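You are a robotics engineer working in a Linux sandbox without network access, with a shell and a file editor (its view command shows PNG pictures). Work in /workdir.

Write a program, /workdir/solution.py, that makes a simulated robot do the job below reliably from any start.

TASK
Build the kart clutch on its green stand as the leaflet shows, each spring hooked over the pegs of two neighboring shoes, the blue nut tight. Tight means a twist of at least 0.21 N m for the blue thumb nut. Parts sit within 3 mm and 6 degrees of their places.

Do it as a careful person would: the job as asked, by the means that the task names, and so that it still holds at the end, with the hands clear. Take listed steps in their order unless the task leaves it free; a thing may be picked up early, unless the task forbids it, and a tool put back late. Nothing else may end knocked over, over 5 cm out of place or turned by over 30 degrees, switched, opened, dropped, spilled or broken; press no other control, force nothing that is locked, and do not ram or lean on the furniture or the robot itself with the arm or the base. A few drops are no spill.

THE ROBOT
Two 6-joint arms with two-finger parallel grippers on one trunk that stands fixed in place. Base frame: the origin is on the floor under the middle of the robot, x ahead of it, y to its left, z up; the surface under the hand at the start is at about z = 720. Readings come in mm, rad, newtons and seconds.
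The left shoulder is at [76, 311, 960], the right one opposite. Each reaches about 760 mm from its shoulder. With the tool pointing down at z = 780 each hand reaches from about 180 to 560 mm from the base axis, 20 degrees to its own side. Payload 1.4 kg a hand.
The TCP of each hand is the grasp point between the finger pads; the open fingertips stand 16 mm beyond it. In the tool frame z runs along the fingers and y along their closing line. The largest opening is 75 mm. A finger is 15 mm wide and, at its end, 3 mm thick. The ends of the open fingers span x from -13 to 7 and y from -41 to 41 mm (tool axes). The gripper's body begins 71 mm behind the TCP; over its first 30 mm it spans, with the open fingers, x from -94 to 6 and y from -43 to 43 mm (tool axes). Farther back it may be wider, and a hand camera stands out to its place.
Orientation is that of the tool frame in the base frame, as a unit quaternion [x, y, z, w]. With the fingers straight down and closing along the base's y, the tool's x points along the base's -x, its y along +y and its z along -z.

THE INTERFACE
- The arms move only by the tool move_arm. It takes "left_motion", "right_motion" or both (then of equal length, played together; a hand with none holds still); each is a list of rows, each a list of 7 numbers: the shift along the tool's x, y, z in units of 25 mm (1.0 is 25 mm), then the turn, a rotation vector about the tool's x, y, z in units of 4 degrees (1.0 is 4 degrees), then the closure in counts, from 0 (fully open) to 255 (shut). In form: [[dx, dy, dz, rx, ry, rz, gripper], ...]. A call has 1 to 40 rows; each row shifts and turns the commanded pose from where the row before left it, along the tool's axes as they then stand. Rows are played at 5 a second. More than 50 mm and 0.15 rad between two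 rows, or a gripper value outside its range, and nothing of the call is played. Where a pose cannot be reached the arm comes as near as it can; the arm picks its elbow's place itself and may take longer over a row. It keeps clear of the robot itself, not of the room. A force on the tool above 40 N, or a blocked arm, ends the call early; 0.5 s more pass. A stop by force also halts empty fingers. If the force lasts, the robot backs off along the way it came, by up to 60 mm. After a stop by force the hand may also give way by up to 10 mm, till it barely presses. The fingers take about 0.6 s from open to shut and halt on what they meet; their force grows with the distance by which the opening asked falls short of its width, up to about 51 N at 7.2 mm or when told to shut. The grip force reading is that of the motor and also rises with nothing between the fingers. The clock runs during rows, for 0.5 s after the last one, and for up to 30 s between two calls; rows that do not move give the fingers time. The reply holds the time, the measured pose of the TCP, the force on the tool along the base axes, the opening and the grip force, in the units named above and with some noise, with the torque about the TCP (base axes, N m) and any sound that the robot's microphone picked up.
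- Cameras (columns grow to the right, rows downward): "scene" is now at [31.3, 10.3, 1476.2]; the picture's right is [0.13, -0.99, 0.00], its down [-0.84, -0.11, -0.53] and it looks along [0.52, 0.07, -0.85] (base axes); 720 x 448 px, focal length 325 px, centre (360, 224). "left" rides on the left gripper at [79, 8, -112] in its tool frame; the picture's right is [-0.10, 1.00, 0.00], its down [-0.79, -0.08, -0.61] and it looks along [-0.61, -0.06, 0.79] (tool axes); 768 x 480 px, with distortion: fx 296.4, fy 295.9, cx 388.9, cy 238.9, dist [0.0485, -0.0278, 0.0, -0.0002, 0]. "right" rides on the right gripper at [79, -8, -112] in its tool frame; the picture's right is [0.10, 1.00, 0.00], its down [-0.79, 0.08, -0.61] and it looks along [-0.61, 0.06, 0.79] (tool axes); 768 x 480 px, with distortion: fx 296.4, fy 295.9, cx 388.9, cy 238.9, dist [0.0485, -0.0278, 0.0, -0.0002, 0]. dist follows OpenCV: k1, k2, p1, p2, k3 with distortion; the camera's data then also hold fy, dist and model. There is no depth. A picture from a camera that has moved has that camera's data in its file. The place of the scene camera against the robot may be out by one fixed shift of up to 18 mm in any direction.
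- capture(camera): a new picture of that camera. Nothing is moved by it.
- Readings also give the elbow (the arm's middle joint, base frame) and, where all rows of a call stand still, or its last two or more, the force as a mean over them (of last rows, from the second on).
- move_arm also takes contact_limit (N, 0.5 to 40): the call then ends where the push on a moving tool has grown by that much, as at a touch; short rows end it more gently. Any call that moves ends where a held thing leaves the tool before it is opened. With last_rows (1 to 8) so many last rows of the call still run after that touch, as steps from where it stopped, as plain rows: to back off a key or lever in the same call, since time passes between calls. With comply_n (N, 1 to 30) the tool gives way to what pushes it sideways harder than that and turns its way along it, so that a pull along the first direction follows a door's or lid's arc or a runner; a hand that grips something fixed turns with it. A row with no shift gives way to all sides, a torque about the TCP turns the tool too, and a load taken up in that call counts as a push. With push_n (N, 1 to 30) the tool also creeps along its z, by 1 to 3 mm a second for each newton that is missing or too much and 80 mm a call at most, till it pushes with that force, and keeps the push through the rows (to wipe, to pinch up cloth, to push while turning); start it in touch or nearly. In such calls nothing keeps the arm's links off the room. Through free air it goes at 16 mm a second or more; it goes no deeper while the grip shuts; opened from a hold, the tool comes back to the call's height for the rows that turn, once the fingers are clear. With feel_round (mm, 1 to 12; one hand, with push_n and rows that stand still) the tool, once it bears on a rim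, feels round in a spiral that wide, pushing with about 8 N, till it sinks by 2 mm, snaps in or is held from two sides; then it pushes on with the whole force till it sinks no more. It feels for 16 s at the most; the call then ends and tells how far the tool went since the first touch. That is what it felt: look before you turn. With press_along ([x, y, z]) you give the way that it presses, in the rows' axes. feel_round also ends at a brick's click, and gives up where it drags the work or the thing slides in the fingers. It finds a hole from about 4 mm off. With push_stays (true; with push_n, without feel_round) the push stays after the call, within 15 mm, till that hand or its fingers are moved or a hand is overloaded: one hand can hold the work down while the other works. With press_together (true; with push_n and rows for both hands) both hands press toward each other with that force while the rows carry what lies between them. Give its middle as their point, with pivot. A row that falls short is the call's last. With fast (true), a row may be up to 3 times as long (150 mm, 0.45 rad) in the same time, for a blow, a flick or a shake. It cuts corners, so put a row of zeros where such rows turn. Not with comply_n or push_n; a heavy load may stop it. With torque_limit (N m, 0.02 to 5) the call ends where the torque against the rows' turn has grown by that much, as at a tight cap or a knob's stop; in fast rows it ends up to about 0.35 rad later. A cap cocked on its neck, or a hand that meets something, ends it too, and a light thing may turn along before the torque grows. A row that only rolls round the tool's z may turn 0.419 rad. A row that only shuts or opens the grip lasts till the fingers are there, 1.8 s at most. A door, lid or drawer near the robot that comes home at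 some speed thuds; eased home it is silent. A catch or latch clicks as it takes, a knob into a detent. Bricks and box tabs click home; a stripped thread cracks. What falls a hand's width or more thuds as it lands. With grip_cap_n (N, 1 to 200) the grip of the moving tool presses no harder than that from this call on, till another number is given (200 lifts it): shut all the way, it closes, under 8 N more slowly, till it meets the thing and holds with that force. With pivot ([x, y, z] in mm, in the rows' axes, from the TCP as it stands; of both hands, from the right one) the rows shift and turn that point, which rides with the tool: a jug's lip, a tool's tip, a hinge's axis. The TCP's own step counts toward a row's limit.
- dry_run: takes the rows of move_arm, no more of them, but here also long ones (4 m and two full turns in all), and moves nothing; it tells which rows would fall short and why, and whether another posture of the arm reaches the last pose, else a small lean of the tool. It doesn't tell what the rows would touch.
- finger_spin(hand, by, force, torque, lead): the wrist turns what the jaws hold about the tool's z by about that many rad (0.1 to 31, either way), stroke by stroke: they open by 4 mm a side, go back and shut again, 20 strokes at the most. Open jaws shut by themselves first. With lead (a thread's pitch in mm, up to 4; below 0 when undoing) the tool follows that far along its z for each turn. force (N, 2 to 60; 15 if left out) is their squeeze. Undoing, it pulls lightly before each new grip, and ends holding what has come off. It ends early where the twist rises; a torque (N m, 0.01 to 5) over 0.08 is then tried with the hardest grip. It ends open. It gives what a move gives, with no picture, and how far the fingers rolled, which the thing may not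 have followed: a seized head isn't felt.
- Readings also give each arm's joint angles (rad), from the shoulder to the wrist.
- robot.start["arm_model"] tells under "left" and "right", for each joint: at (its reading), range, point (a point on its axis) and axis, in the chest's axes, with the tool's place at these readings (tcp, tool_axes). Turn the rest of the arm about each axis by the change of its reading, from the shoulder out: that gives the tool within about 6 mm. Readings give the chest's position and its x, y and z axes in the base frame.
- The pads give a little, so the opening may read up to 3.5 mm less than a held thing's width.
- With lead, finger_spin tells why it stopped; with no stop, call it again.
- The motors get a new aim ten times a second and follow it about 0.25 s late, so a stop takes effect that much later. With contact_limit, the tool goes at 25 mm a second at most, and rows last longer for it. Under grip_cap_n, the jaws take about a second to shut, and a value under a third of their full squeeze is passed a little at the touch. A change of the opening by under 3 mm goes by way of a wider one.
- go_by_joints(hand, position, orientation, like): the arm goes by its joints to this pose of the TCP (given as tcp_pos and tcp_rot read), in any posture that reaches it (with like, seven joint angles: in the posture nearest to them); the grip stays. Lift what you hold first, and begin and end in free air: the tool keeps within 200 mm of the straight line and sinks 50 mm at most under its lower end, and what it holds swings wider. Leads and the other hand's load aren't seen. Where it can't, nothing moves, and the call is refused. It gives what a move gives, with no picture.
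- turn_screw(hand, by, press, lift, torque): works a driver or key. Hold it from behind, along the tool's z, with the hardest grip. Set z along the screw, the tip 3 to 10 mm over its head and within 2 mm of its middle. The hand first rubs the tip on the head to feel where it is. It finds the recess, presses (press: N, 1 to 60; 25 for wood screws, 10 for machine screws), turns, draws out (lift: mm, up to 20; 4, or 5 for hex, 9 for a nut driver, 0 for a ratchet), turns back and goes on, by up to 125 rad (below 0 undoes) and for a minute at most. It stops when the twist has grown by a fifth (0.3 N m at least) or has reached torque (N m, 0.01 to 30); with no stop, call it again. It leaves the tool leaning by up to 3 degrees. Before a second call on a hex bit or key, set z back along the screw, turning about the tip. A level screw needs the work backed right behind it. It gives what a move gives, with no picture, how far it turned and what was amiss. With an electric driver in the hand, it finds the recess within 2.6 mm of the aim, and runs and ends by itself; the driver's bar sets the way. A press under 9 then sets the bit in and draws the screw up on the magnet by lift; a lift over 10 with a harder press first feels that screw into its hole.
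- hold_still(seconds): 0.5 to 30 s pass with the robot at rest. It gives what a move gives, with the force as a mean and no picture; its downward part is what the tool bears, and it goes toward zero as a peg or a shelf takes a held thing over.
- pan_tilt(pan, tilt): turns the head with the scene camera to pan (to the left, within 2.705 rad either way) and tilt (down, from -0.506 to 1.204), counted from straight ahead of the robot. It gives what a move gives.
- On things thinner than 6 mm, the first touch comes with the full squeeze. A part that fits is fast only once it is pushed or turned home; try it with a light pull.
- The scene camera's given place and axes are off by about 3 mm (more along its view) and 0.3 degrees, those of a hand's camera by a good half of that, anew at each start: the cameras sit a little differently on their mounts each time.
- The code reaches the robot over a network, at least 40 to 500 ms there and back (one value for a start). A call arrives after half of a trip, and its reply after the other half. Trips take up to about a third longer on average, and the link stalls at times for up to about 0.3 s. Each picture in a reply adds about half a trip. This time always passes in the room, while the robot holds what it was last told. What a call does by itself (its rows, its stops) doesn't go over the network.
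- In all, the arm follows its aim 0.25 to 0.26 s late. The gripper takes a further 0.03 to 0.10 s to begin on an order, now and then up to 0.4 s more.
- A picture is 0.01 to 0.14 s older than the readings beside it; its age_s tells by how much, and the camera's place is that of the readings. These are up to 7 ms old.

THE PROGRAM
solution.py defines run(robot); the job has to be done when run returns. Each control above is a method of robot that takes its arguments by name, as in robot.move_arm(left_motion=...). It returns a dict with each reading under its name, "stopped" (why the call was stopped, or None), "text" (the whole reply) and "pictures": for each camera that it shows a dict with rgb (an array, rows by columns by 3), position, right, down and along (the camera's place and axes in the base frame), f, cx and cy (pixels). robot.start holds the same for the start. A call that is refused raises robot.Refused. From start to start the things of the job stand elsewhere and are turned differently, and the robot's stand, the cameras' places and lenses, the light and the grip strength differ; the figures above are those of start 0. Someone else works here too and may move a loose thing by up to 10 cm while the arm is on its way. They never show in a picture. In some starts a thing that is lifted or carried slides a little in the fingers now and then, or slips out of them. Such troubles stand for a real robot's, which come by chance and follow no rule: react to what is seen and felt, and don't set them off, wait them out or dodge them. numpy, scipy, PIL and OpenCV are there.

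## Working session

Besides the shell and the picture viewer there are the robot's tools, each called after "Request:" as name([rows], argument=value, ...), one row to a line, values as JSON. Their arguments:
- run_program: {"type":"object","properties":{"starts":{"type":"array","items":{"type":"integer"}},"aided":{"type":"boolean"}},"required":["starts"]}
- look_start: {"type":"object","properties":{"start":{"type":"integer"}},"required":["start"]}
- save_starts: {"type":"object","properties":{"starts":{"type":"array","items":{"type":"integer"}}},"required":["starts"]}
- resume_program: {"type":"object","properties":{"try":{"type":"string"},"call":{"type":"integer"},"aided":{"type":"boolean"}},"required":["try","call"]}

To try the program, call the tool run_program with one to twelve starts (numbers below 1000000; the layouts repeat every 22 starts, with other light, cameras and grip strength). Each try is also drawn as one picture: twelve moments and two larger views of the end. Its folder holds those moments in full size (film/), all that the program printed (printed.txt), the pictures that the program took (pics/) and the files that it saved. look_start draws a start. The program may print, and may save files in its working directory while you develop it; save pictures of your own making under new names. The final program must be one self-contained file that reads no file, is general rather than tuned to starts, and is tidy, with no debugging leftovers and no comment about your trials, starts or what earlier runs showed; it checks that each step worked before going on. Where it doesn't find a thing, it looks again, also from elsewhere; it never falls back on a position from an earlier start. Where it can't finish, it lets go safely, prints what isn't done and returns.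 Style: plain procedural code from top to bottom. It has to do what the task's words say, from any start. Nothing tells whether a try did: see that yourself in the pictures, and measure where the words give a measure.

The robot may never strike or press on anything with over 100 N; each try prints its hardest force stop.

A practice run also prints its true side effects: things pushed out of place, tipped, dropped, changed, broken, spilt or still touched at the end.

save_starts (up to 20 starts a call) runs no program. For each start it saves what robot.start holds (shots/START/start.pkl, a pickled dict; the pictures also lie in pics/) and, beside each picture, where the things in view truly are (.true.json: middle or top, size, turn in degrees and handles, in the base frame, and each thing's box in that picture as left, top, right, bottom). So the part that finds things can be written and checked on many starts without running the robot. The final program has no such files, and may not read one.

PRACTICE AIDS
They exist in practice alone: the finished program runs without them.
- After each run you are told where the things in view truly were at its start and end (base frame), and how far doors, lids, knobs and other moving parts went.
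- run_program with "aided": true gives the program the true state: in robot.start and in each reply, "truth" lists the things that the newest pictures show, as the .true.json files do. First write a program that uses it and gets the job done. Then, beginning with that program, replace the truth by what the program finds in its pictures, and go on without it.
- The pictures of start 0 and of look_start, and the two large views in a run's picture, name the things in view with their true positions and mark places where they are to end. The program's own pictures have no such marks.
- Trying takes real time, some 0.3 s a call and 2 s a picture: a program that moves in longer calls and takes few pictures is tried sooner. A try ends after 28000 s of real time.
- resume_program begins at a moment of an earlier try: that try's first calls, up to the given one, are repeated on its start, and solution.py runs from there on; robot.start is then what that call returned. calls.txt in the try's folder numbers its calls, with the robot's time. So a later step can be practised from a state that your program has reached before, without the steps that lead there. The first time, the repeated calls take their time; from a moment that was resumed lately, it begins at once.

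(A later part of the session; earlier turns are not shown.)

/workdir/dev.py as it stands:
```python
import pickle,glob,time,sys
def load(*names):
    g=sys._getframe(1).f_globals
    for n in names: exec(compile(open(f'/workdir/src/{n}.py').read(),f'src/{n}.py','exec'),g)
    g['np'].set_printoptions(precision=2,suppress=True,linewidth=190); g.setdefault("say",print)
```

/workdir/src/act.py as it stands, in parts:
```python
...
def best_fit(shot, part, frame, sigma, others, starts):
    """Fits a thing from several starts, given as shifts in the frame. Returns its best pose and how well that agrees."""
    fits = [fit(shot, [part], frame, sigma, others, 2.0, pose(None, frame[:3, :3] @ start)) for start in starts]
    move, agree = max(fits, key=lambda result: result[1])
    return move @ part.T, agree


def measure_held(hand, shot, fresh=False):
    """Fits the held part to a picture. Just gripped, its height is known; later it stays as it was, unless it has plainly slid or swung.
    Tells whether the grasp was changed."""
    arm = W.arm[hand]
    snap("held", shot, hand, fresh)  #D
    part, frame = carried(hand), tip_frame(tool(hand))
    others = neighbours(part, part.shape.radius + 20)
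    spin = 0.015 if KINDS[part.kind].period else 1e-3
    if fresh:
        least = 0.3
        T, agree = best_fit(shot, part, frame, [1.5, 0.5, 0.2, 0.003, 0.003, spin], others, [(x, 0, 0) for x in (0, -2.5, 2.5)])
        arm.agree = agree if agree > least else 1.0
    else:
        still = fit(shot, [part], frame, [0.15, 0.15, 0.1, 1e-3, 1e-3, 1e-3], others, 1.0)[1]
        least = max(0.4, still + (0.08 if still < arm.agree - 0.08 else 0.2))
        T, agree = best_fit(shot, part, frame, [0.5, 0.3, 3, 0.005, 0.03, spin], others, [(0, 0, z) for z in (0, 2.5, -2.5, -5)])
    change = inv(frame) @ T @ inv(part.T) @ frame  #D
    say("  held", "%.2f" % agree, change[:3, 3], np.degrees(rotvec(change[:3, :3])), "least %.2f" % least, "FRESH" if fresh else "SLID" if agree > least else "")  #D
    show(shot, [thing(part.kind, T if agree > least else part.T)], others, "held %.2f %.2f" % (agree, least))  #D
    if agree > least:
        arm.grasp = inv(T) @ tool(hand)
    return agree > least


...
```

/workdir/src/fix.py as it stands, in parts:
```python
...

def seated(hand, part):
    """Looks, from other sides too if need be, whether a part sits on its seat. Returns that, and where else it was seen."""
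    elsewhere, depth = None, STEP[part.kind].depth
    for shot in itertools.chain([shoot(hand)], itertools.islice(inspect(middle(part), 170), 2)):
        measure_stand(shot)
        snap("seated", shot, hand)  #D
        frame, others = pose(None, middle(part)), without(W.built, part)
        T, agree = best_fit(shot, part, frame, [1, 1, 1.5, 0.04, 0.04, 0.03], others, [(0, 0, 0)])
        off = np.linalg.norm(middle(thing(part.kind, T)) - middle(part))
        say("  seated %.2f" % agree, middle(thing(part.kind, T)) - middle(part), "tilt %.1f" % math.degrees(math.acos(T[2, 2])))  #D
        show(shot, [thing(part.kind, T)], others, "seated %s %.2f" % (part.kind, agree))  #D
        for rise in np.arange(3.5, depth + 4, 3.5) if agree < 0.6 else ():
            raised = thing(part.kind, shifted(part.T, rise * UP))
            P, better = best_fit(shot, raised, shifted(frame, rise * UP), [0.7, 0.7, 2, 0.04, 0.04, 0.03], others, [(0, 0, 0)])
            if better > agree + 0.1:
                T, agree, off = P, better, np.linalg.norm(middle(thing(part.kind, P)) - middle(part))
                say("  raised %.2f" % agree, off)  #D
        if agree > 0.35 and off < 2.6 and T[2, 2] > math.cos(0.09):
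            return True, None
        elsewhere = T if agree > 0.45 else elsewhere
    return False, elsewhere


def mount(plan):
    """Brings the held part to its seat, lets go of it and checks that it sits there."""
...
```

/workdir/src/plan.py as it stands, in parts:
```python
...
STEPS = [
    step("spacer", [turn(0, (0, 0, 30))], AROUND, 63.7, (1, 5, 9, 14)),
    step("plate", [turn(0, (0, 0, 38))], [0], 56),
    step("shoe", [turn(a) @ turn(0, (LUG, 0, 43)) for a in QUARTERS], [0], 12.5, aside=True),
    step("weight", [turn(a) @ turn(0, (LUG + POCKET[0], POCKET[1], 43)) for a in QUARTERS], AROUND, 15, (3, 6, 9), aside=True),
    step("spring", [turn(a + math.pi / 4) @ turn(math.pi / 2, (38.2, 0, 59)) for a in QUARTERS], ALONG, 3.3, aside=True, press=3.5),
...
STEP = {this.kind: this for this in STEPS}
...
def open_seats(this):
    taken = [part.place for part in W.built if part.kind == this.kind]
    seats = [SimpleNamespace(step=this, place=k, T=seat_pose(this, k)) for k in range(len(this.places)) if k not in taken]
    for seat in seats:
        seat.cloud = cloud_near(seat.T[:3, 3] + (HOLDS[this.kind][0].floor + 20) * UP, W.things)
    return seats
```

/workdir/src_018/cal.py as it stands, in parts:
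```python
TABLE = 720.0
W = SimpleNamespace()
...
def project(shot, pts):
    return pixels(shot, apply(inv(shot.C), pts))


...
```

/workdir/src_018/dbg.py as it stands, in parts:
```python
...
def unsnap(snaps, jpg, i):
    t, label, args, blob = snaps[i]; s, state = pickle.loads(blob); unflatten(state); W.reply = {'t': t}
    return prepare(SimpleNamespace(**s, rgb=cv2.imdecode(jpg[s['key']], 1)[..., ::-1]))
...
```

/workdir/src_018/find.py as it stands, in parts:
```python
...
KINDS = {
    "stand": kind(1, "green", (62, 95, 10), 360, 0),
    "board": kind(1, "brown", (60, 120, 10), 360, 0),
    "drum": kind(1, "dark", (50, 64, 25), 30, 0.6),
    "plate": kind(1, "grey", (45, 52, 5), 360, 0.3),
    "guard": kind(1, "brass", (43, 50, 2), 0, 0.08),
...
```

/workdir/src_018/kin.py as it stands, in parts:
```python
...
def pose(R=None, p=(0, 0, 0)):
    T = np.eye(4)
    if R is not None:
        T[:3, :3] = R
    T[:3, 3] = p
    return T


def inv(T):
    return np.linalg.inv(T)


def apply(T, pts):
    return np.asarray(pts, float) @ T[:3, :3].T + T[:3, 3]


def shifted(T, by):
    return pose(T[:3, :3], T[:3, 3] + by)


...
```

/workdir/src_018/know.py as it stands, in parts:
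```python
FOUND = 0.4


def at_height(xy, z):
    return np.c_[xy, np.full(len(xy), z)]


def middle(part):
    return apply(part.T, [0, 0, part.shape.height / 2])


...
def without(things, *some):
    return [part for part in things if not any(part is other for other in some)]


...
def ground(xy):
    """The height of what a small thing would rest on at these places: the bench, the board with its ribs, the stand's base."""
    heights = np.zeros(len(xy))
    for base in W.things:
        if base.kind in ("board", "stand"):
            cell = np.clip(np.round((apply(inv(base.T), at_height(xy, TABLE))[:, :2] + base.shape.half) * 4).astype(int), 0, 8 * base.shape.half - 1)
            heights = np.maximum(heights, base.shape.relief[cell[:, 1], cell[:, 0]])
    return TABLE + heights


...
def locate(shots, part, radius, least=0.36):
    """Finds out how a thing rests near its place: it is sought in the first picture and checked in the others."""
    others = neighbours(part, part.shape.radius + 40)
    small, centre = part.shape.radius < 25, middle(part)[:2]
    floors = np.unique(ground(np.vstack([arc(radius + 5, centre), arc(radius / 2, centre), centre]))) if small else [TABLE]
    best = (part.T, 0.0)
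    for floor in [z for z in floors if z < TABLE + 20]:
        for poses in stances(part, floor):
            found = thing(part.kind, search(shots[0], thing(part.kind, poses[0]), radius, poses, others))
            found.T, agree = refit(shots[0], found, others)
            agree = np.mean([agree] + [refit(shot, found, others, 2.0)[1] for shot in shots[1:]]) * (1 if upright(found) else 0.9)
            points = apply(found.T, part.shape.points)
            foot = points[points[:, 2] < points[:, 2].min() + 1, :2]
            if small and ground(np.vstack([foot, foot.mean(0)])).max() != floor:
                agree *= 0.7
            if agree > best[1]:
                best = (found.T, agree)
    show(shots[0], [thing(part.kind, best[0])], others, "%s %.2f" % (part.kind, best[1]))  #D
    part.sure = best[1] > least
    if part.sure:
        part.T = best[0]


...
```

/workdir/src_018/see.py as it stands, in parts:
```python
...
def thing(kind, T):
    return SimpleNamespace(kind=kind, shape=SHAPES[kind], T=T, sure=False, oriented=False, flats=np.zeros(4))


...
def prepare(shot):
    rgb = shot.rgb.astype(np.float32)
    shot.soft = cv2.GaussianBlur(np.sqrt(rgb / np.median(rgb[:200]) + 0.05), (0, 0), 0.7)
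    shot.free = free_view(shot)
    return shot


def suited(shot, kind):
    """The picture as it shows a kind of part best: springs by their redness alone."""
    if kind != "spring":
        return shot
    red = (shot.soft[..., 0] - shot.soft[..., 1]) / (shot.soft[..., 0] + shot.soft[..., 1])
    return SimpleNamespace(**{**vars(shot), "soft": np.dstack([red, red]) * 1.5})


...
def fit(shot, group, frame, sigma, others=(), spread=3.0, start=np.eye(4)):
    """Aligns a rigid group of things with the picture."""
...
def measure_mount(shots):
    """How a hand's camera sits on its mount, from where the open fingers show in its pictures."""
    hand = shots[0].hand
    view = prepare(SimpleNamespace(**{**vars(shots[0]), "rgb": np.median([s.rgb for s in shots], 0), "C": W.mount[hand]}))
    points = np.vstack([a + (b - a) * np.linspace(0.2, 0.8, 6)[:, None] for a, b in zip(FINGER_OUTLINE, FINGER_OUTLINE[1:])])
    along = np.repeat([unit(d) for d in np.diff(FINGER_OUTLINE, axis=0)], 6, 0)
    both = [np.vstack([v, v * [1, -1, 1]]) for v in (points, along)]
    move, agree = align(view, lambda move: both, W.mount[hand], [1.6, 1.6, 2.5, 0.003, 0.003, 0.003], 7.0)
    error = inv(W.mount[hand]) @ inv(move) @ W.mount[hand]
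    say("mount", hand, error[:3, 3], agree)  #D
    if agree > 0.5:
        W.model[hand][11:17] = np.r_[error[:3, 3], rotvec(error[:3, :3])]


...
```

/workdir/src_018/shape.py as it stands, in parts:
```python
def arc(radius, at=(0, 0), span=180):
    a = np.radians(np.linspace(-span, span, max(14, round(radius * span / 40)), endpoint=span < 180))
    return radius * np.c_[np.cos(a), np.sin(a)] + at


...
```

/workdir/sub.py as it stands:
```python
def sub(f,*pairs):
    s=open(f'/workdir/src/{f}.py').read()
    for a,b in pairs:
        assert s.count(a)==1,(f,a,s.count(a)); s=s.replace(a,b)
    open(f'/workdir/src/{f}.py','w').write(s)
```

View /workdir/v/a.png

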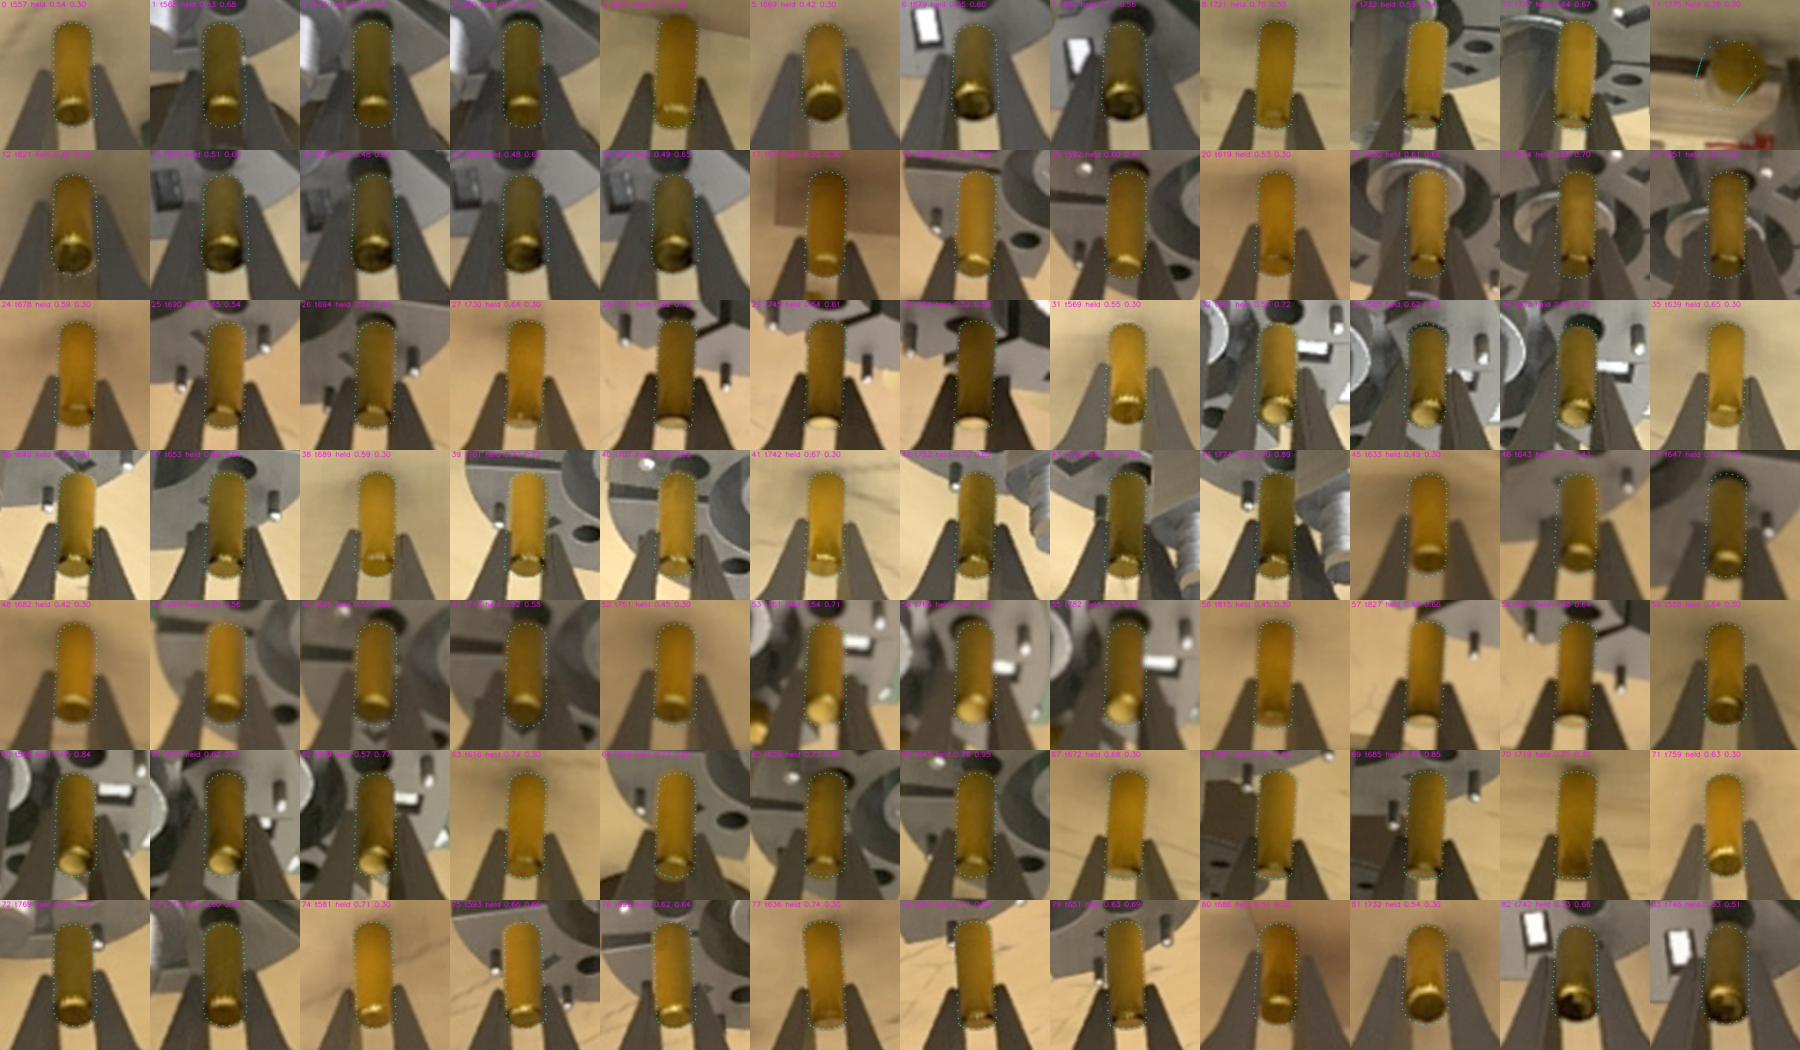

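```bash
cd /workdir; cat > ed2.py <<'EOF'
from sub import sub
sub('see',('''def suited(shot, kind):
    """The picture as it shows a kind of part best: springs by their redness alone."""
    if kind != "spring":
        return shot
    red = (shot.soft[..., 0] - shot.soft[..., 1]) / (shot.soft[..., 0] + shot.soft[..., 1])
    return SimpleNamespace(**{**vars(shot), "soft": np.dstack([red, red]) * 1.5})
''','''def altered(shot, **changes):
    return SimpleNamespace(**{**vars(shot), **changes})


def tinted(shot, channel, gain):
    """A picture of nothing but how much more red there is than green (channel 1) or blue (channel 2)."""
    tint = (shot.soft[..., 0] - shot.soft[..., channel]) / (shot.soft[..., 0] + shot.soft[..., channel])
    return altered(shot, soft=np.dstack([tint, tint]) * gain)


def suited(shot, kind):
    """The picture as it shows a kind of part best: springs by their redness alone."""
    return tinted(shot, 1, 1.5) if kind == "spring" else shot
'''),
('prepare(SimpleNamespace(**{**vars(shots[0]), "rgb": np.median([s.rgb for s in shots], 0), "C": W.mount[hand]}))','prepare(altered(shots[0], rgb=np.median([s.rgb for s in shots], 0), C=W.mount[hand]))'))
sub('act',('''    fits = [fit(shot, [part], frame, sigma, others, 2.0, pose(None, frame[:3, :3] @ start)) for start in starts]
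    move, agree = max(fits, key=lambda result: result[1])
''','''    view = tinted(shot, 2, 1.0) if part.kind == "weight" else shot
    fits = [fit(view, [part], frame, sigma, others, 2.0, pose(None, frame[:3, :3] @ start)) for start in starts]
    move, agree = max(fits, key=lambda result: result[1])
    if part.kind == "weight":
        move, agree = fit(shot, [part], frame, sigma, others, 0.8, move)
'''),
('''given as shifts in the frame. Returns''','''given as shifts in the frame; a weight first by its colour alone. Returns'''),
('''    spin = 0.015 if KINDS[part.kind].period else 1e-3
''','''    spin = 0.015 if KINDS[part.kind].period else 1e-3
    if part.kind == "weight":
        shot = altered(shot, free=np.ones_like(shot.free))
'''))
sub('fix',('''def seated(hand, part):''','''def stands_in_pocket(shot, weight):
    """Whether a picture has brass where a seated weight sticks out of its shoe, and none close around that."""
    def outline(radius, top):
        uv = project(shot, apply(weight.T, np.vstack([at_height(arc(radius), 16), at_height(arc(radius), top)])))
        return cv2.fillConvexPoly(np.zeros_like(shot.free), cv2.convexHull(np.round(uv * 16).astype(np.int32)), 1, shift=4) > 0

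    tint = tinted(shot, 2, 1.0).soft[..., 0]
    inside, around = tint[outline(3.3, 24)], tint[outline(9, 25) & ~outline(6, 25)]
    if not inside.size or not around.size:
        return False
    brass = np.median(inside)
    say("  pocket", "%.2f" % brass, np.percentile(inside, [5, 10, 20]) / brass, np.percentile(around, [85, 90, 95]) / brass)  #D
    return brass > 0.15 and np.percentile(inside, 10) > 0.5 * brass and np.percentile(around, 92) < 0.8 * brass


def seated(hand, part):'''))
sub('know',('''    """The height of what a small thing would rest on at these places: the bench, the board with its ribs, the stand's base."""
    heights = np.zeros(len(xy))
    for base in W.things:
        if base.kind in ("board", "stand"):
            cell = np.clip(np.round((apply(inv(base.T), at_height(xy, TABLE))[:, :2] + base.shape.half) * 4).astype(int), 0, 8 * base.shape.half - 1)
            heights = np.maximum(heights, base.shape.relief[cell[:, 1], cell[:, 0]])
    return TABLE + heights
''','''    """The height of what a small thing would rest on at these places: the bench, the board with its ribs, the stand and what is on it."""
    heights = np.full(len(xy), TABLE)
    for base in [part for part in W.things if part.kind in ("board", "stand")] + W.built:
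        cell = np.clip(np.round((apply(inv(base.T), at_height(xy, TABLE))[:, :2] + base.shape.half) * 4).astype(int), 0, 8 * base.shape.half - 1)
        relief = np.minimum(base.shape.relief[cell[:, 1], cell[:, 0]], LEDGE.get(base.kind, 0))
        heights = np.where(relief > 0, np.maximum(heights, np.round(base.T[2, 3]) + relief), heights)
    return heights
'''),
('FOUND = 0.4\n','FOUND = 0.4\nLEDGE = {"board": 16, "stand": 10, "plate": 4.8, "shoe": 16, "guard": 1.3, "drum": 35}\n'),
('for floor in [z for z in floors if z < TABLE + 20]:','for floor in floors:'))
EOF
python3 ed2.py
cat > t70.py <<'EOF'
from dev import *; load('kin','cal','shape','hand','see','find','mot','know','plan','act','fix','nut','job','dbg')
say=lambda *a:print(*a[1:],end=' ')
for f in sorted(glob.glob('runs/01[678]*/snaps.pkl')):
    S,J=pickle.load(open(f,'rb'))
    for i,(t,l,a,_) in enumerate(S):
        if l!='seated': continue
        st=pickle.loads(S[i][3])[1]
        if st[1][st[3][-1]]['kind']!='weight': continue
        shot=unsnap(S,J,i);part=W.built[-1]
        T,ag=best_fit(shot,part,pose(None,middle(part)),[1,1,1.5,.04,.04,.03],without(W.built,part),[(0,0,0)])
        print(f[5:16],int(t),'%.2f %3.1f %3.1f'%(ag,np.linalg.norm(middle(thing('weight',T))-middle(part)),math.degrees(math.acos(T[2,2]))),end=' ')
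        print(stands_in_pocket(shot,thing('weight',T)))
EOF
python3 t70.py
cat > t71.py <<'EOF'
from dev import *; load('kin','cal','shape','hand','see','find','mot','know','plan','act','fix','nut','job','dbg')
LOG=[]
def say(*a): LOG.append(a)
for f in sorted(glob.glob('runs/018*/snaps.pkl')):
    S,J=pickle.load(open(f,'rb'))
    for i,(t,l,a,_) in enumerate(S):
        if l!='held': continue
        st=pickle.loads(S[i][3])[1]
        if st[1][-1]['kind']!='weight': continue
        shot=unsnap(S,J,i);hand,fresh=a;arm=W.arm[hand]
        if not fresh: arm.grasp,arm.agree=keep
        measure_held(hand,shot,fresh);keep=arm.grasp,arm.agree
        _,ag,d,r,least,flag=LOG[-1]
        if fresh: print('\n',f[14:16],int(t),'t%.0f'%math.degrees(arm.tilt),'S' if arm.standing else 'L',ag,'x%.1f'%d[0],end=' ')
        else: print('|',ag,'z%.1f'%d[2],flag,end='')
EOF
python3 t71.py
```

```text
016_start1/ 610 0.78 0.7 0.8 0.41 [0.48 0.61 0.79] [0.2  0.21 0.21] True
016_start1/ 678 0.80 0.4 1.1 0.38 [0.6  0.75 0.88] [0.19 0.19 0.2 ] True
016_start1/ 721 0.90 0.3 0.7 0.38 [0.34 0.42 0.58] [0.18 0.18 0.2 ] False
016_start1/ 854 0.82 0.8 0.5 0.40 [0.65 0.7  0.81] [0.17 0.18 0.19] True
016_start11 529 0.69 0.3 0.2 0.35 [0.65 0.7  0.79] [0.18 0.18 0.18] True
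016_start11 573 0.81 0.5 0.6 0.31 [0.64 0.7  0.82] [0.2  0.21 0.22] True
016_start11 657 0.80 0.2 0.4 0.41 [0.6  0.63 0.75] [0.38 0.41 0.43] True
016_start11 708 0.69 0.4 0.2 0.42 [0.51 0.66 0.77] [0.25 0.3  0.33] True
016_start14 670 0.82 0.6 1.6 0.37 [0.65 0.69 0.75] [0.1  0.11 0.11] True
016_start14 779 0.76 0.3 0.5 0.38 [0.63 0.73 0.86] [0.14 0.15 0.15] True
016_start14 1126 0.79 0.5 0.5 0.38 [0.68 0.72 0.81] [0.15 0.16 0.16] True
016_start14 1199 0.53 0.7 1.1 0.05 [0.6  0.65 0.73] [1.92 2.15 7.5 ] False
016_start17 1071 0.82 0.8 0.9 0.38 [0.63 0.67 0.75] [0.2  0.2  0.21] True
016_start17 1115 0.78 0.3 1.1 0.42 [0.62 0.7  0.83] [0.22 0.23 0.26] True
016_start17 1184 0.84 0.7 0.2 0.32 [0.73 0.77 0.86] [0.26 0.27 0.28] True
016_start2/ 866 0.76 0.5 0.5 0.32 [0.75 0.79 0.87] [0.2  0.22 0.27] True
016_start2/ 922 0.75 0.4 1.3 0.34 [0.58 0.67 0.79] [0.16 0.16 0.17] True
016_start2/ 965 0.85 0.5 1.2 0.34 [0.69 0.73 0.82] [0.17 0.17 0.18] True
016_start2/ 1012 0.83 0.5 0.9 0.34 [0.55 0.67 0.75] [0.16 0.26 0.37] True
016_start5/ 1002 0.66 0.7 0.5 0.33 [0.68 0.75 0.8 ] [0.15 0.15 0.15] True
016_start5/ 1062 0.83 0.2 1.5 0.35 [0.64 0.73 0.83] [0.17 0.17 0.18] True
016_start5/ 1109 0.85 0.7 0.7 0.37 [0.67 0.73 0.83] [0.19 0.19 0.2 ] True
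016_start5/ 1201 0.72 0.6 0.7 0.35 [0.62 0.67 0.78] [0.17 0.18 0.19] True
018_start23 600 0.71 0.6 1.1 0.35 [0.64 0.69 0.78] [0.1  0.11 0.11] True
018_start23 695 0.78 0.6 0.6 0.32 [0.64 0.78 0.84] [0.11 0.12 0.13] True
018_start23 747 0.85 0.8 1.5 0.36 [0.63 0.7  0.82] [0.14 0.15 0.17] True
018_start23 890 0.65 1.0 1.2 0.21 [0.11 0.14 0.21] [1.4  1.64 1.87] False
018_start24 602 0.87 0.2 1.2 0.39 [0.71 0.78 0.88] [0.21 0.22 0.24] True
018_start24 661 0.80 0.2 1.4 0.39 [0.68 0.75 0.86] [0.2  0.2  0.21] True
018_start24 704 0.85 0.8 1.1 0.38 [0.66 0.73 0.84] [0.21 0.22 0.23] True
018_start24 815 0.51 1.2 1.6 0.18 [0.29 0.31 0.41] [1.97 2.09 2.15] False
018_start25 620 0.78 0.7 0.4 0.29 [0.62 0.67 0.79] [0.14 0.17 0.19] True
018_start25 671 0.89 0.3 1.4 0.34 [0.62 0.7  0.81] [0.14 0.15 0.16] True
018_start25 727 0.89 0.3 1.0 0.34 [0.71 0.77 0.85] [0.14 0.14 0.15] True
018_start25 784 0.85 0.1 0.7 0.34 [0.64 0.74 0.83] [0.27 0.27 0.28] True
018_start26 664 0.80 0.6 0.5 0.38 [0.64 0.68 0.79] [0.23 0.24 0.24] True
018_start26 731 0.77 0.5 1.2 0.39 [0.74 0.79 0.84] [0.23 0.23 0.25] True
018_start26 797 0.74 0.6 0.5 0.34 [0.78 0.82 0.86] [0.26 0.28 0.31] True
018_start26 849 0.81 0.3 0.5 0.37 [0.58 0.66 0.72] [0.24 0.32 0.41] True
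018_start27 599 0.75 0.9 0.2 0.34 [0.66 0.71 0.8 ] [0.24 0.26 0.29] True
018_start27 654 0.82 0.5 1.5 0.40 [0.72 0.8  0.89] [0.23 0.24 0.25] True
018_start27 702 0.91 0.1 1.4 0.41 [0.7  0.76 0.87] [0.26 0.29 0.33] True
018_start27 783 0.75 0.9 0.6 0.42 [0.66 0.69 0.78] [0.22 0.23 0.24] True
018_start28 617 0.81 0.4 0.5 0.42 [0.68 0.76 0.87] [0.24 0.25 0.27] True
018_start28 662 0.87 0.1 0.5 0.42 [0.71 0.76 0.85] [0.26 0.27 0.29] True
018_start28 756 0.53 0.7 1.0 0.33 [0.5  0.57 0.72] [0.86 1.1  1.13] False
018_start28 811 0.72 0.2 0.6 0.41 [0.68 0.74 0.83] [0.32 0.35 0.44] True
018_start29 709 0.80 0.7 0.3 0.38 [0.62 0.7  0.84] [0.17 0.17 0.18] True
018_start29 759 0.81 0.5 1.3 0.37 [0.66 0.72 0.86] [0.18 0.19 0.2 ] True
018_start29 799 0.66 0.3 0.7 0.39 [0.62 0.74 0.81] [0.2  0.2  0.21] True
018_start29 881 0.73 0.1 0.3 0.40 [0.61 0.68 0.83] [0.17 0.18 0.18] True
018_start33 828 0.84 0.4 0.4 0.39 [0.64 0.73 0.85] [0.19 0.19 0.2 ] True
018_start33 890 0.81 0.7 0.7 0.34 [0.75 0.8  0.86] [0.21 0.22 0.23] True
018_start33 986 0.69 1.2 0.7 0.40 [0.22 0.42 0.7 ] [0.23 0.29 0.41] False
018_start33 1056 0.75 0.3 0.6 0.37 [0.66 0.71 0.78] [0.38 0.41 0.43] True
018_start39 817 0.83 0.3 0.4 0.37 [0.66 0.73 0.83] [0.15 0.17 0.18] True
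018_start39 856 0.76 0.6 1.4 0.36 [0.74 0.81 0.89] [0.14 0.15 0.16] True
018_start39 901 0.91 0.2 1.2 0.40 [0.67 0.77 0.86] [0.19 0.21 0.26] True
018_start39 1044 0.87 0.6 1.2 0.42 [0.73 0.76 0.83] [0.27 0.3  0.36] True

 23 557 t12 S 0.73 x-0.2 | 0.58 z-0.3 | 0.59 z-0.5 | 0.58 z-0.3 
 23 625 t24 S 0.78 x2.1 
 23 669 t0 S 0.59 x0.0 | 0.65 z-0.6 | 0.66 z-0.9 
 23 721 t36 S 0.85 x-0.0 | 0.73 z0.1 | 0.72 z0.2 
 23 775 t51 L 0.43 x0.0 
 23 821 t0 S 0.62 x0.8 | 0.59 z-0.7 | 0.59 z-1.0 | 0.58 z-0.6 | 0.58 z-0.8 
 24 577 t24 S 0.67 x-2.1 | 0.71 z-0.3 | 0.71 z-0.4 
 24 619 t24 S 0.71 x0.1 | 0.69 z0.0 | 0.67 z-0.4 | 0.62 z-3.9 
 24 678 t24 S 0.78 x0.8 | 0.70 z-0.1 | 0.71 z-0.2 
 24 730 t36 S 0.75 x-2.2 | 0.71 z0.1 | 0.72 z-0.3 | 0.64 z-4.0 
 25 569 t12 S 0.69 x0.1 | 0.64 z0.3 | 0.66 z-0.3 | 0.65 z0.0 
 25 639 t24 S 0.77 x0.3 | 0.74 z-0.1 | 0.69 z-0.2 
 25 689 t24 S 0.75 x-0.3 | 0.60 z-0.1 | 0.64 z-0.2 
 25 742 t24 S 0.74 x-0.4 | 0.71 z-0.1 | 0.72 z-0.0 | 0.69 z-0.0 
 26 633 t12 S 0.64 x-0.0 | 0.61 z-0.6 SLID| 0.63 z-5.7 
 26 682 t12 S 0.64 x-0.4 | 0.53 z-0.3 | 0.64 z-0.8 | 0.60 z-0.4 
 26 751 t12 S 0.68 x-0.2 | 0.51 z0.3 | 0.62 z-0.7 | 0.56 z-0.8 
 26 815 t36 S 0.71 x-0.2 | 0.71 z0.0 | 0.70 z0.1 
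 27 558 t12 S 0.73 x-0.1 | 0.59 z0.7 | 0.69 z-0.4 | 0.66 z-0.4 
 27 616 t24 S 0.82 x4.7 | 0.77 z0.5 | 0.78 z-0.1 | 0.69 z-0.3 
 27 672 t36 S 0.79 x0.9 | 0.76 z0.2 | 0.71 z0.2 
 27 719 t45 S 0.67 x4.1 
 27 759 t12 S 0.74 x0.1 | 0.73 z-0.3 | 0.68 z-0.4 
 28 581 t24 S 0.79 x-0.9 | 0.75 z-0.0 | 0.71 z-0.1 
 28 636 t36 S 0.77 x0.3 | 0.78 z0.1 | 0.68 z0.1 
 28 686 t12 S 0.58 x-0.4 
 28 732 t0 S 0.67 x-0.3 | 0.62 z-0.4 | 0.67 z-0.6 
 28 784 t45 S 0.69 x1.2 | 0.73 z-0.5 | 0.66 z-0.2 
 29 685 t24 S 0.81 x0.1 | 0.79 z0.1 | 0.70 z0.2 
 29 734 t24 S 0.76 x0.2 | 0.54 z-0.6 | 0.66 z-0.5 
 29 775 t45 S 0.75 x0.1 | 0.67 z-1.0 | 0.68 z-0.7 
 29 814 t57 S 0.66 x0.4 
 29 855 t12 S 0.78 x-0.2 | 0.79 z-0.4 | 0.72 z-0.5 
 33 780 t12 S 0.72 x0.0 | 0.71 z-0.2 | 0.68 z-0.2 | 0.68 z-0.4 
 33 854 t12 S 0.78 x0.4 | 0.79 z-0.1 | 0.76 z-0.3 
 33 920 t45 S 0.79 x-0.9 | 0.72 z-0.7 | 0.67 z-0.7 SLID| 0.68 z0.3 
 33 1006 t45 S 0.80 x1.3 | 0.77 z-0.5 | 0.71 z-0.6 | 0.72 z-0.7 
 39 793 t24 S 0.81 x0.0 | 0.73 z-0.5 | 0.68 z-0.6 
 39 832 t24 S 0.77 x-0.3 | 0.75 z-0.2 | 0.68 z-0.4 
 39 870 t36 S 0.77 x0.7 | 0.74 z0.1 | 0.68 z0.1 
 39 945 t0 L 0.70 x1.0 
 39 975 t51 L 0.58 x1.0 
 39 1017 t36 S 0.78 x0.1 | 0.79 z0.1 | 0.76 z0.2 
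```

```bash
cd /workdir; cat > ed3.py <<'EOF'
from sub import sub
sub('see',('''def altered(shot, **changes):
    return SimpleNamespace(**{**vars(shot), **changes})


def tinted(shot, channel, gain):
    """A picture of nothing but how much more red there is than green (channel 1) or blue (channel 2)."""
    tint = (shot.soft[..., 0] - shot.soft[..., channel]) / (shot.soft[..., 0] + shot.soft[..., channel])
    return altered(shot, soft=np.dstack([tint, tint]) * gain)
''','''def altered(shot, **changes):
    return SimpleNamespace(**{**vars(shot), **changes})


def tint(colours, channel):
    """How much more red there is than green (channel 1) or blue (channel 2)."""
    return (colours[..., 0] - colours[..., channel]) / (colours[..., 0] + colours[..., channel])


def brass_about(shot, T, low, gap):
    """How brassy a picture is within the outline of a weight, from a height up, and in a band at a gap around that."""
    def outline(grown):
        uv = project(shot, apply(T, np.vstack([at_height(arc(4.4 + grown), z) for z in (low, 24.5)])))
        return cv2.fillConvexPoly(np.zeros_like(shot.free), cv2.convexHull(np.round(uv * 16).astype(np.int32)), 1, shift=4) > 0

    return [np.r_[tint(shot.soft[where], 2), 0] for where in (outline(0), outline(gap + 3) & ~outline(gap))]
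'''),
('''tinted(shot, 1, 1.5) if kind''','''altered(shot, soft=np.dstack([1.5 * tint(shot.soft, 1)] * 2)) if kind'''))
sub('act',('''    view = tinted(shot, 2, 1.0) if part.kind == "weight" else shot
    fits = [fit(view, [part], frame, sigma, others, 2.0, pose(None, frame[:3, :3] @ start)) for start in starts]
    move, agree = max(fits, key=lambda result: result[1])
    if part.kind == "weight":
        move, agree = fit(shot, [part], frame, sigma, others, 0.8, move)
''','''    starts, spread = np.array(starts, float) @ frame[:3, :3].T, 2.0
    if part.kind == "weight" and len(starts) > 1:
        starts, spread = np.linspace(starts[0], starts[-1], 17) * 1.6, 0.9
        contrasts = [inside.mean() - around.mean() for inside, around in (brass_about(shot, shifted(part.T, start), 0.5, 0) for start in starts)]
        starts = [starts[np.argmax(contrasts)]]
    move, agree = max((fit(shot, [part], frame, sigma, others, spread, pose(None, start)) for start in starts), key=lambda result: result[1])
'''),
('given as shifts in the frame; a weight first by its colour alone. Returns its best pose and how well that agrees."""','''given as a row of shifts in the frame; for a weight, its colour picks the start.
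    Returns the best pose and how well that agrees."""'''),
('for x in (0, -2.5, 2.5)','for x in (-2.5, 0, 2.5)'),('for z in (0, 2.5, -2.5, -5)','for z in (-5, -2.5, 0, 2.5)'))
s=open('src/fix.py').read()
a=s.index('def stands_in_pocket');b=s.index('def seated(')
s=s[:a]+'''def stands_in_pocket(shot, T):
    """Whether a picture has brass where a seated weight sticks out of its shoe, and none close around that."""
    inside, around = brass_about(shot, T, 16, 1.6)
    say("  pocket %.2f %.2f" % (np.median(inside), np.percentile(around, 92) / np.median(inside)))  #D
    return np.median(inside) > 0.2 and np.percentile(around, 92) < 0.7 * np.median(inside)


'''+s[b:]
open('src/fix.py','w').write(s)
EOF
python3 ed3.py; sed -i "s/thing('weight',T)))$/T))/" t70.py; python3 t70.py | awk '{print $1,$2,$(NF-2),$(NF-1),$NF}' | awk '$NF=="False" || $(NF-1)>0.35 || $(NF-2)<0.3'; python3 t71.py
```

```text
016_start1/ 678 0.4 1.1 True
016_start1/ 721 0.3 0.7 True
016_start1/ 854 0.7 0.9 True
016_start11 573 0.5 0.6 True
016_start11 657 0.2 0.3 True
016_start11 708 0.7 1.4 True
016_start14 670 0.6 1.5 True
016_start14 779 0.3 1.1 True
016_start14 1126 0.5 0.5 True
016_start14 1199 0.7 1.1 False
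016_start17 1071 0.7 1.4 True
016_start17 1115 0.3 1.1 True
016_start17 1184 1.4 3.1 True
016_start2/ 866 0.5 0.9 True
016_start2/ 922 0.3 1.8 True
016_start2/ 965 0.5 1.2 True
016_start2/ 1012 0.5 1.0 True
016_start5/ 1002 0.8 0.4 True
016_start5/ 1062 0.2 1.5 True
016_start5/ 1109 0.7 0.6 True
018_start23 600 0.3 0.5 True
018_start23 695 0.4 1.9 True
018_start23 747 0.8 1.5 True
018_start23 890 1.0 1.3 False
018_start24 602 0.2 1.3 True
018_start24 661 0.4 1.3 True
018_start24 704 0.7 1.0 True
018_start24 815 1.2 1.8 False
018_start25 671 0.3 1.5 True
018_start25 727 0.3 0.9 True
018_start25 784 0.1 0.6 True
018_start26 664 0.6 0.6 True
018_start26 731 0.5 1.4 True
018_start26 797 0.5 0.6 True
018_start26 849 0.3 0.5 True
018_start27 599 0.5 0.9 True
018_start27 654 0.5 1.6 True
018_start27 702 0.1 1.4 True
018_start27 783 0.9 0.6 True
018_start28 662 0.1 0.5 True
018_start28 756 0.9 1.1 False
018_start28 811 0.3 0.6 True
018_start29 759 0.6 1.5 True
018_start29 881 0.2 0.4 True
018_start33 828 0.4 0.4 True
018_start33 890 0.7 1.4 True
018_start33 986 0.9 1.2 True
018_start33 1056 0.3 0.4 True
018_start39 856 0.6 1.4 True
018_start39 901 0.2 1.3 True
018_start39 1044 0.6 1.2 True

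 23 557 t12 S 0.73 x-0.2 | 0.58 z-0.3 | 0.59 z-0.5 | 0.58 z-0.3 
 23 625 t24 S 0.78 x2.2 
 23 669 t0 S 0.59 x0.0 | 0.65 z-0.6 | 0.66 z-0.9 
 23 721 t36 S 0.85 x-0.0 | 0.73 z0.1 | 0.70 z0.2 
 23 775 t51 L 0.21 x-0.6 
 23 821 t0 S 0.62 x0.8 | 0.59 z-0.7 | 0.59 z-1.0 | 0.57 z-0.6 | 0.58 z-0.8 
 24 577 t24 S 0.68 x-2.1 | 0.71 z-0.3 | 0.71 z-0.4 
 24 619 t24 S 0.71 x0.1 | 0.69 z0.0 | 0.66 z-0.4 | 0.64 z-0.5 
 24 678 t24 S 0.78 x0.8 | 0.70 z-0.2 | 0.71 z-0.2 
 24 730 t36 S 0.74 x-2.2 | 0.53 z-2.6 | 0.72 z-0.3 | 0.63 z-2.1 
 25 569 t12 S 0.69 x0.1 | 0.64 z0.3 | 0.64 z0.1 | 0.65 z-0.0 
 25 639 t24 S 0.77 x0.3 | 0.74 z-0.1 | 0.69 z-0.2 
 25 689 t24 S 0.75 x-0.3 | 0.60 z-0.0 | 0.64 z-0.2 
 25 742 t24 S 0.74 x-0.4 | 0.72 z-0.1 | 0.71 z-0.0 | 0.70 z-0.0 
 26 633 t12 S 0.63 x-0.0 | 0.61 z-0.6 SLID| 0.61 z-0.4 
 26 682 t12 S 0.62 x-0.5 | 0.53 z-0.3 | 0.64 z-0.8 | 0.58 z-0.4 SLID
 26 751 t12 S 0.68 x-0.2 | 0.51 z0.3 | 0.62 z-0.8 | 0.56 z-0.8 
 26 815 t36 S 0.70 x-0.2 | 0.70 z0.0 | 0.55 z-2.2 
 27 558 t12 S 0.73 x-0.1 | 0.64 z0.1 | 0.69 z-0.4 | 0.66 z-0.5 
 27 616 t24 S 0.82 x4.7 | 0.77 z0.5 | 0.78 z-0.1 | 0.70 z-0.3 
 27 672 t36 S 0.80 x0.9 | 0.76 z0.2 | 0.71 z0.0 
 27 719 t45 S 0.66 x3.9 
 27 759 t12 S 0.74 x0.1 | 0.73 z-0.2 | 0.68 z-0.4 
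 28 581 t24 S 0.79 x-0.9 | 0.75 z-0.0 | 0.72 z-0.1 
 28 636 t36 S 0.77 x0.3 | 0.78 z0.1 | 0.68 z0.1 
 28 686 t12 S 0.58 x-0.4 
 28 732 t0 S 0.68 x-0.3 | 0.61 z-0.4 | 0.68 z-0.5 
 28 784 t45 S 0.68 x1.2 | 0.77 z-0.7 | 0.66 z-0.2 
 29 685 t24 S 0.81 x0.1 | 0.79 z0.1 | 0.69 z0.2 
 29 734 t24 S 0.76 x0.2 | 0.67 z-0.3 | 0.66 z-0.5 
 29 775 t45 S 0.75 x0.1 | 0.70 z-0.7 | 0.68 z-0.7 
 29 814 t57 S 0.66 x0.5 
 29 855 t12 S 0.78 x-0.2 | 0.79 z-0.4 | 0.72 z-0.5 
 33 780 t12 S 0.72 x0.0 | 0.71 z-0.2 | 0.68 z-0.2 | 0.69 z-0.4 
 33 854 t12 S 0.78 x0.4 | 0.79 z-0.1 | 0.76 z-0.3 
 33 920 t45 S 0.79 x-0.9 | 0.71 z-0.7 | 0.62 z-0.7 | 0.66 z-0.4 
 33 1006 t45 S 0.80 x1.3 | 0.78 z-0.5 | 0.71 z-0.6 | 0.73 z-0.7 
 39 793 t24 S 0.81 x0.0 | 0.72 z-0.5 | 0.68 z-0.7 
 39 832 t24 S 0.76 x-0.2 | 0.75 z-0.2 | 0.67 z-0.4 
 39 870 t36 S 0.77 x0.7 | 0.74 z0.1 | 0.68 z0.1 
 39 945 t0 L 0.71 x1.0 
 39 975 t51 L 0.58 x1.0 
 39 1017 t36 S 0.78 x0.1 | 0.78 z0.1 | 0.76 z0.2 
```

```bash
cd /workdir; cat > t72.py <<'EOF'
from dev import *; load('kin','cal','shape','hand','see','find','mot','know','plan','act','fix','nut','job','dbg')
say=lambda *a:None
from collections import defaultdict
real=defaultdict(list);null=defaultdict(list)
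names=[s.kind for s in STEPS]
for f in sorted(glob.glob('runs/018*/snaps.pkl')):
    S,J=pickle.load(open(f,'rb'))
    for i,(t,l,a,_) in enumerate(S):
        if l!='seated': continue
        shot=unsnap(S,J,i);part=W.built[-1]
        sig=[1,1,1.5,.04,.04,.03]
        T,ag=best_fit(shot,part,pose(None,middle(part)),sig,without(W.built,part),[(0,0,0)])
        real[part.kind].append(ag)
        this=STEP[part.kind]
        if not open_seats(this):
            if part.kind=='nut': continue
            this=STEPS[names.index(part.kind)+1]
        seat=open_seats(this)[0];p=thing(this.kind,seat.T)
        T,ag=best_fit(shot,p,pose(None,middle(p)),sig,W.built,[(0,0,0)])
        null[p.kind].append(ag)
for k in names: print(k,'real',np.sort(real[k])[:6],np.median(real[k]).round(2),'null',np.sort(null[k])[-6:])
EOF
python3 t72.py
```

```text
spacer real [0.65 0.7  0.7  0.72 0.72 0.72] 0.76 null []
plate real [0.61 0.64 0.66 0.67 0.69 0.69] 0.69 null [0.17 0.17 0.18 0.18 0.18 0.19]
shoe real [0.66 0.68 0.68 0.7  0.71 0.71] 0.78 null [0.37 0.38 0.39 0.4  0.4  0.45]
weight real [0.52 0.55 0.64 0.65 0.66 0.71] 0.81 null [0.56 0.61 0.62 0.81 0.88 0.88]
spring real [0.47 0.52 0.53 0.55 0.56 0.56] 0.66 null [0.08 0.09 0.09 0.09 0.1  0.11]
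bush real [0.67 0.69 0.71 0.74 0.75 0.77] 0.75 null [0.42 0.47 0.48 0.48 0.51 0.57]
guard real [0.66 0.69 0.71 0.73 0.74 0.74] 0.74 null [0.27 0.27 0.28 0.29 0.3  0.32]
drum real [0.56 0.56 0.56 0.6  0.6  0.61] 0.6 null [0.16 0.17 0.18 0.18 0.19 0.19]
washer real [0.32 0.44 0.69 0.7  0.73 0.74] 0.76 null [0.52 0.52 0.53 0.57 0.58 0.58]
nut real [0.72 0.72 0.77 0.77 0.8  0.81] 0.77 null [0.29 0.36 0.37 0.4  0.48 0.56]
```

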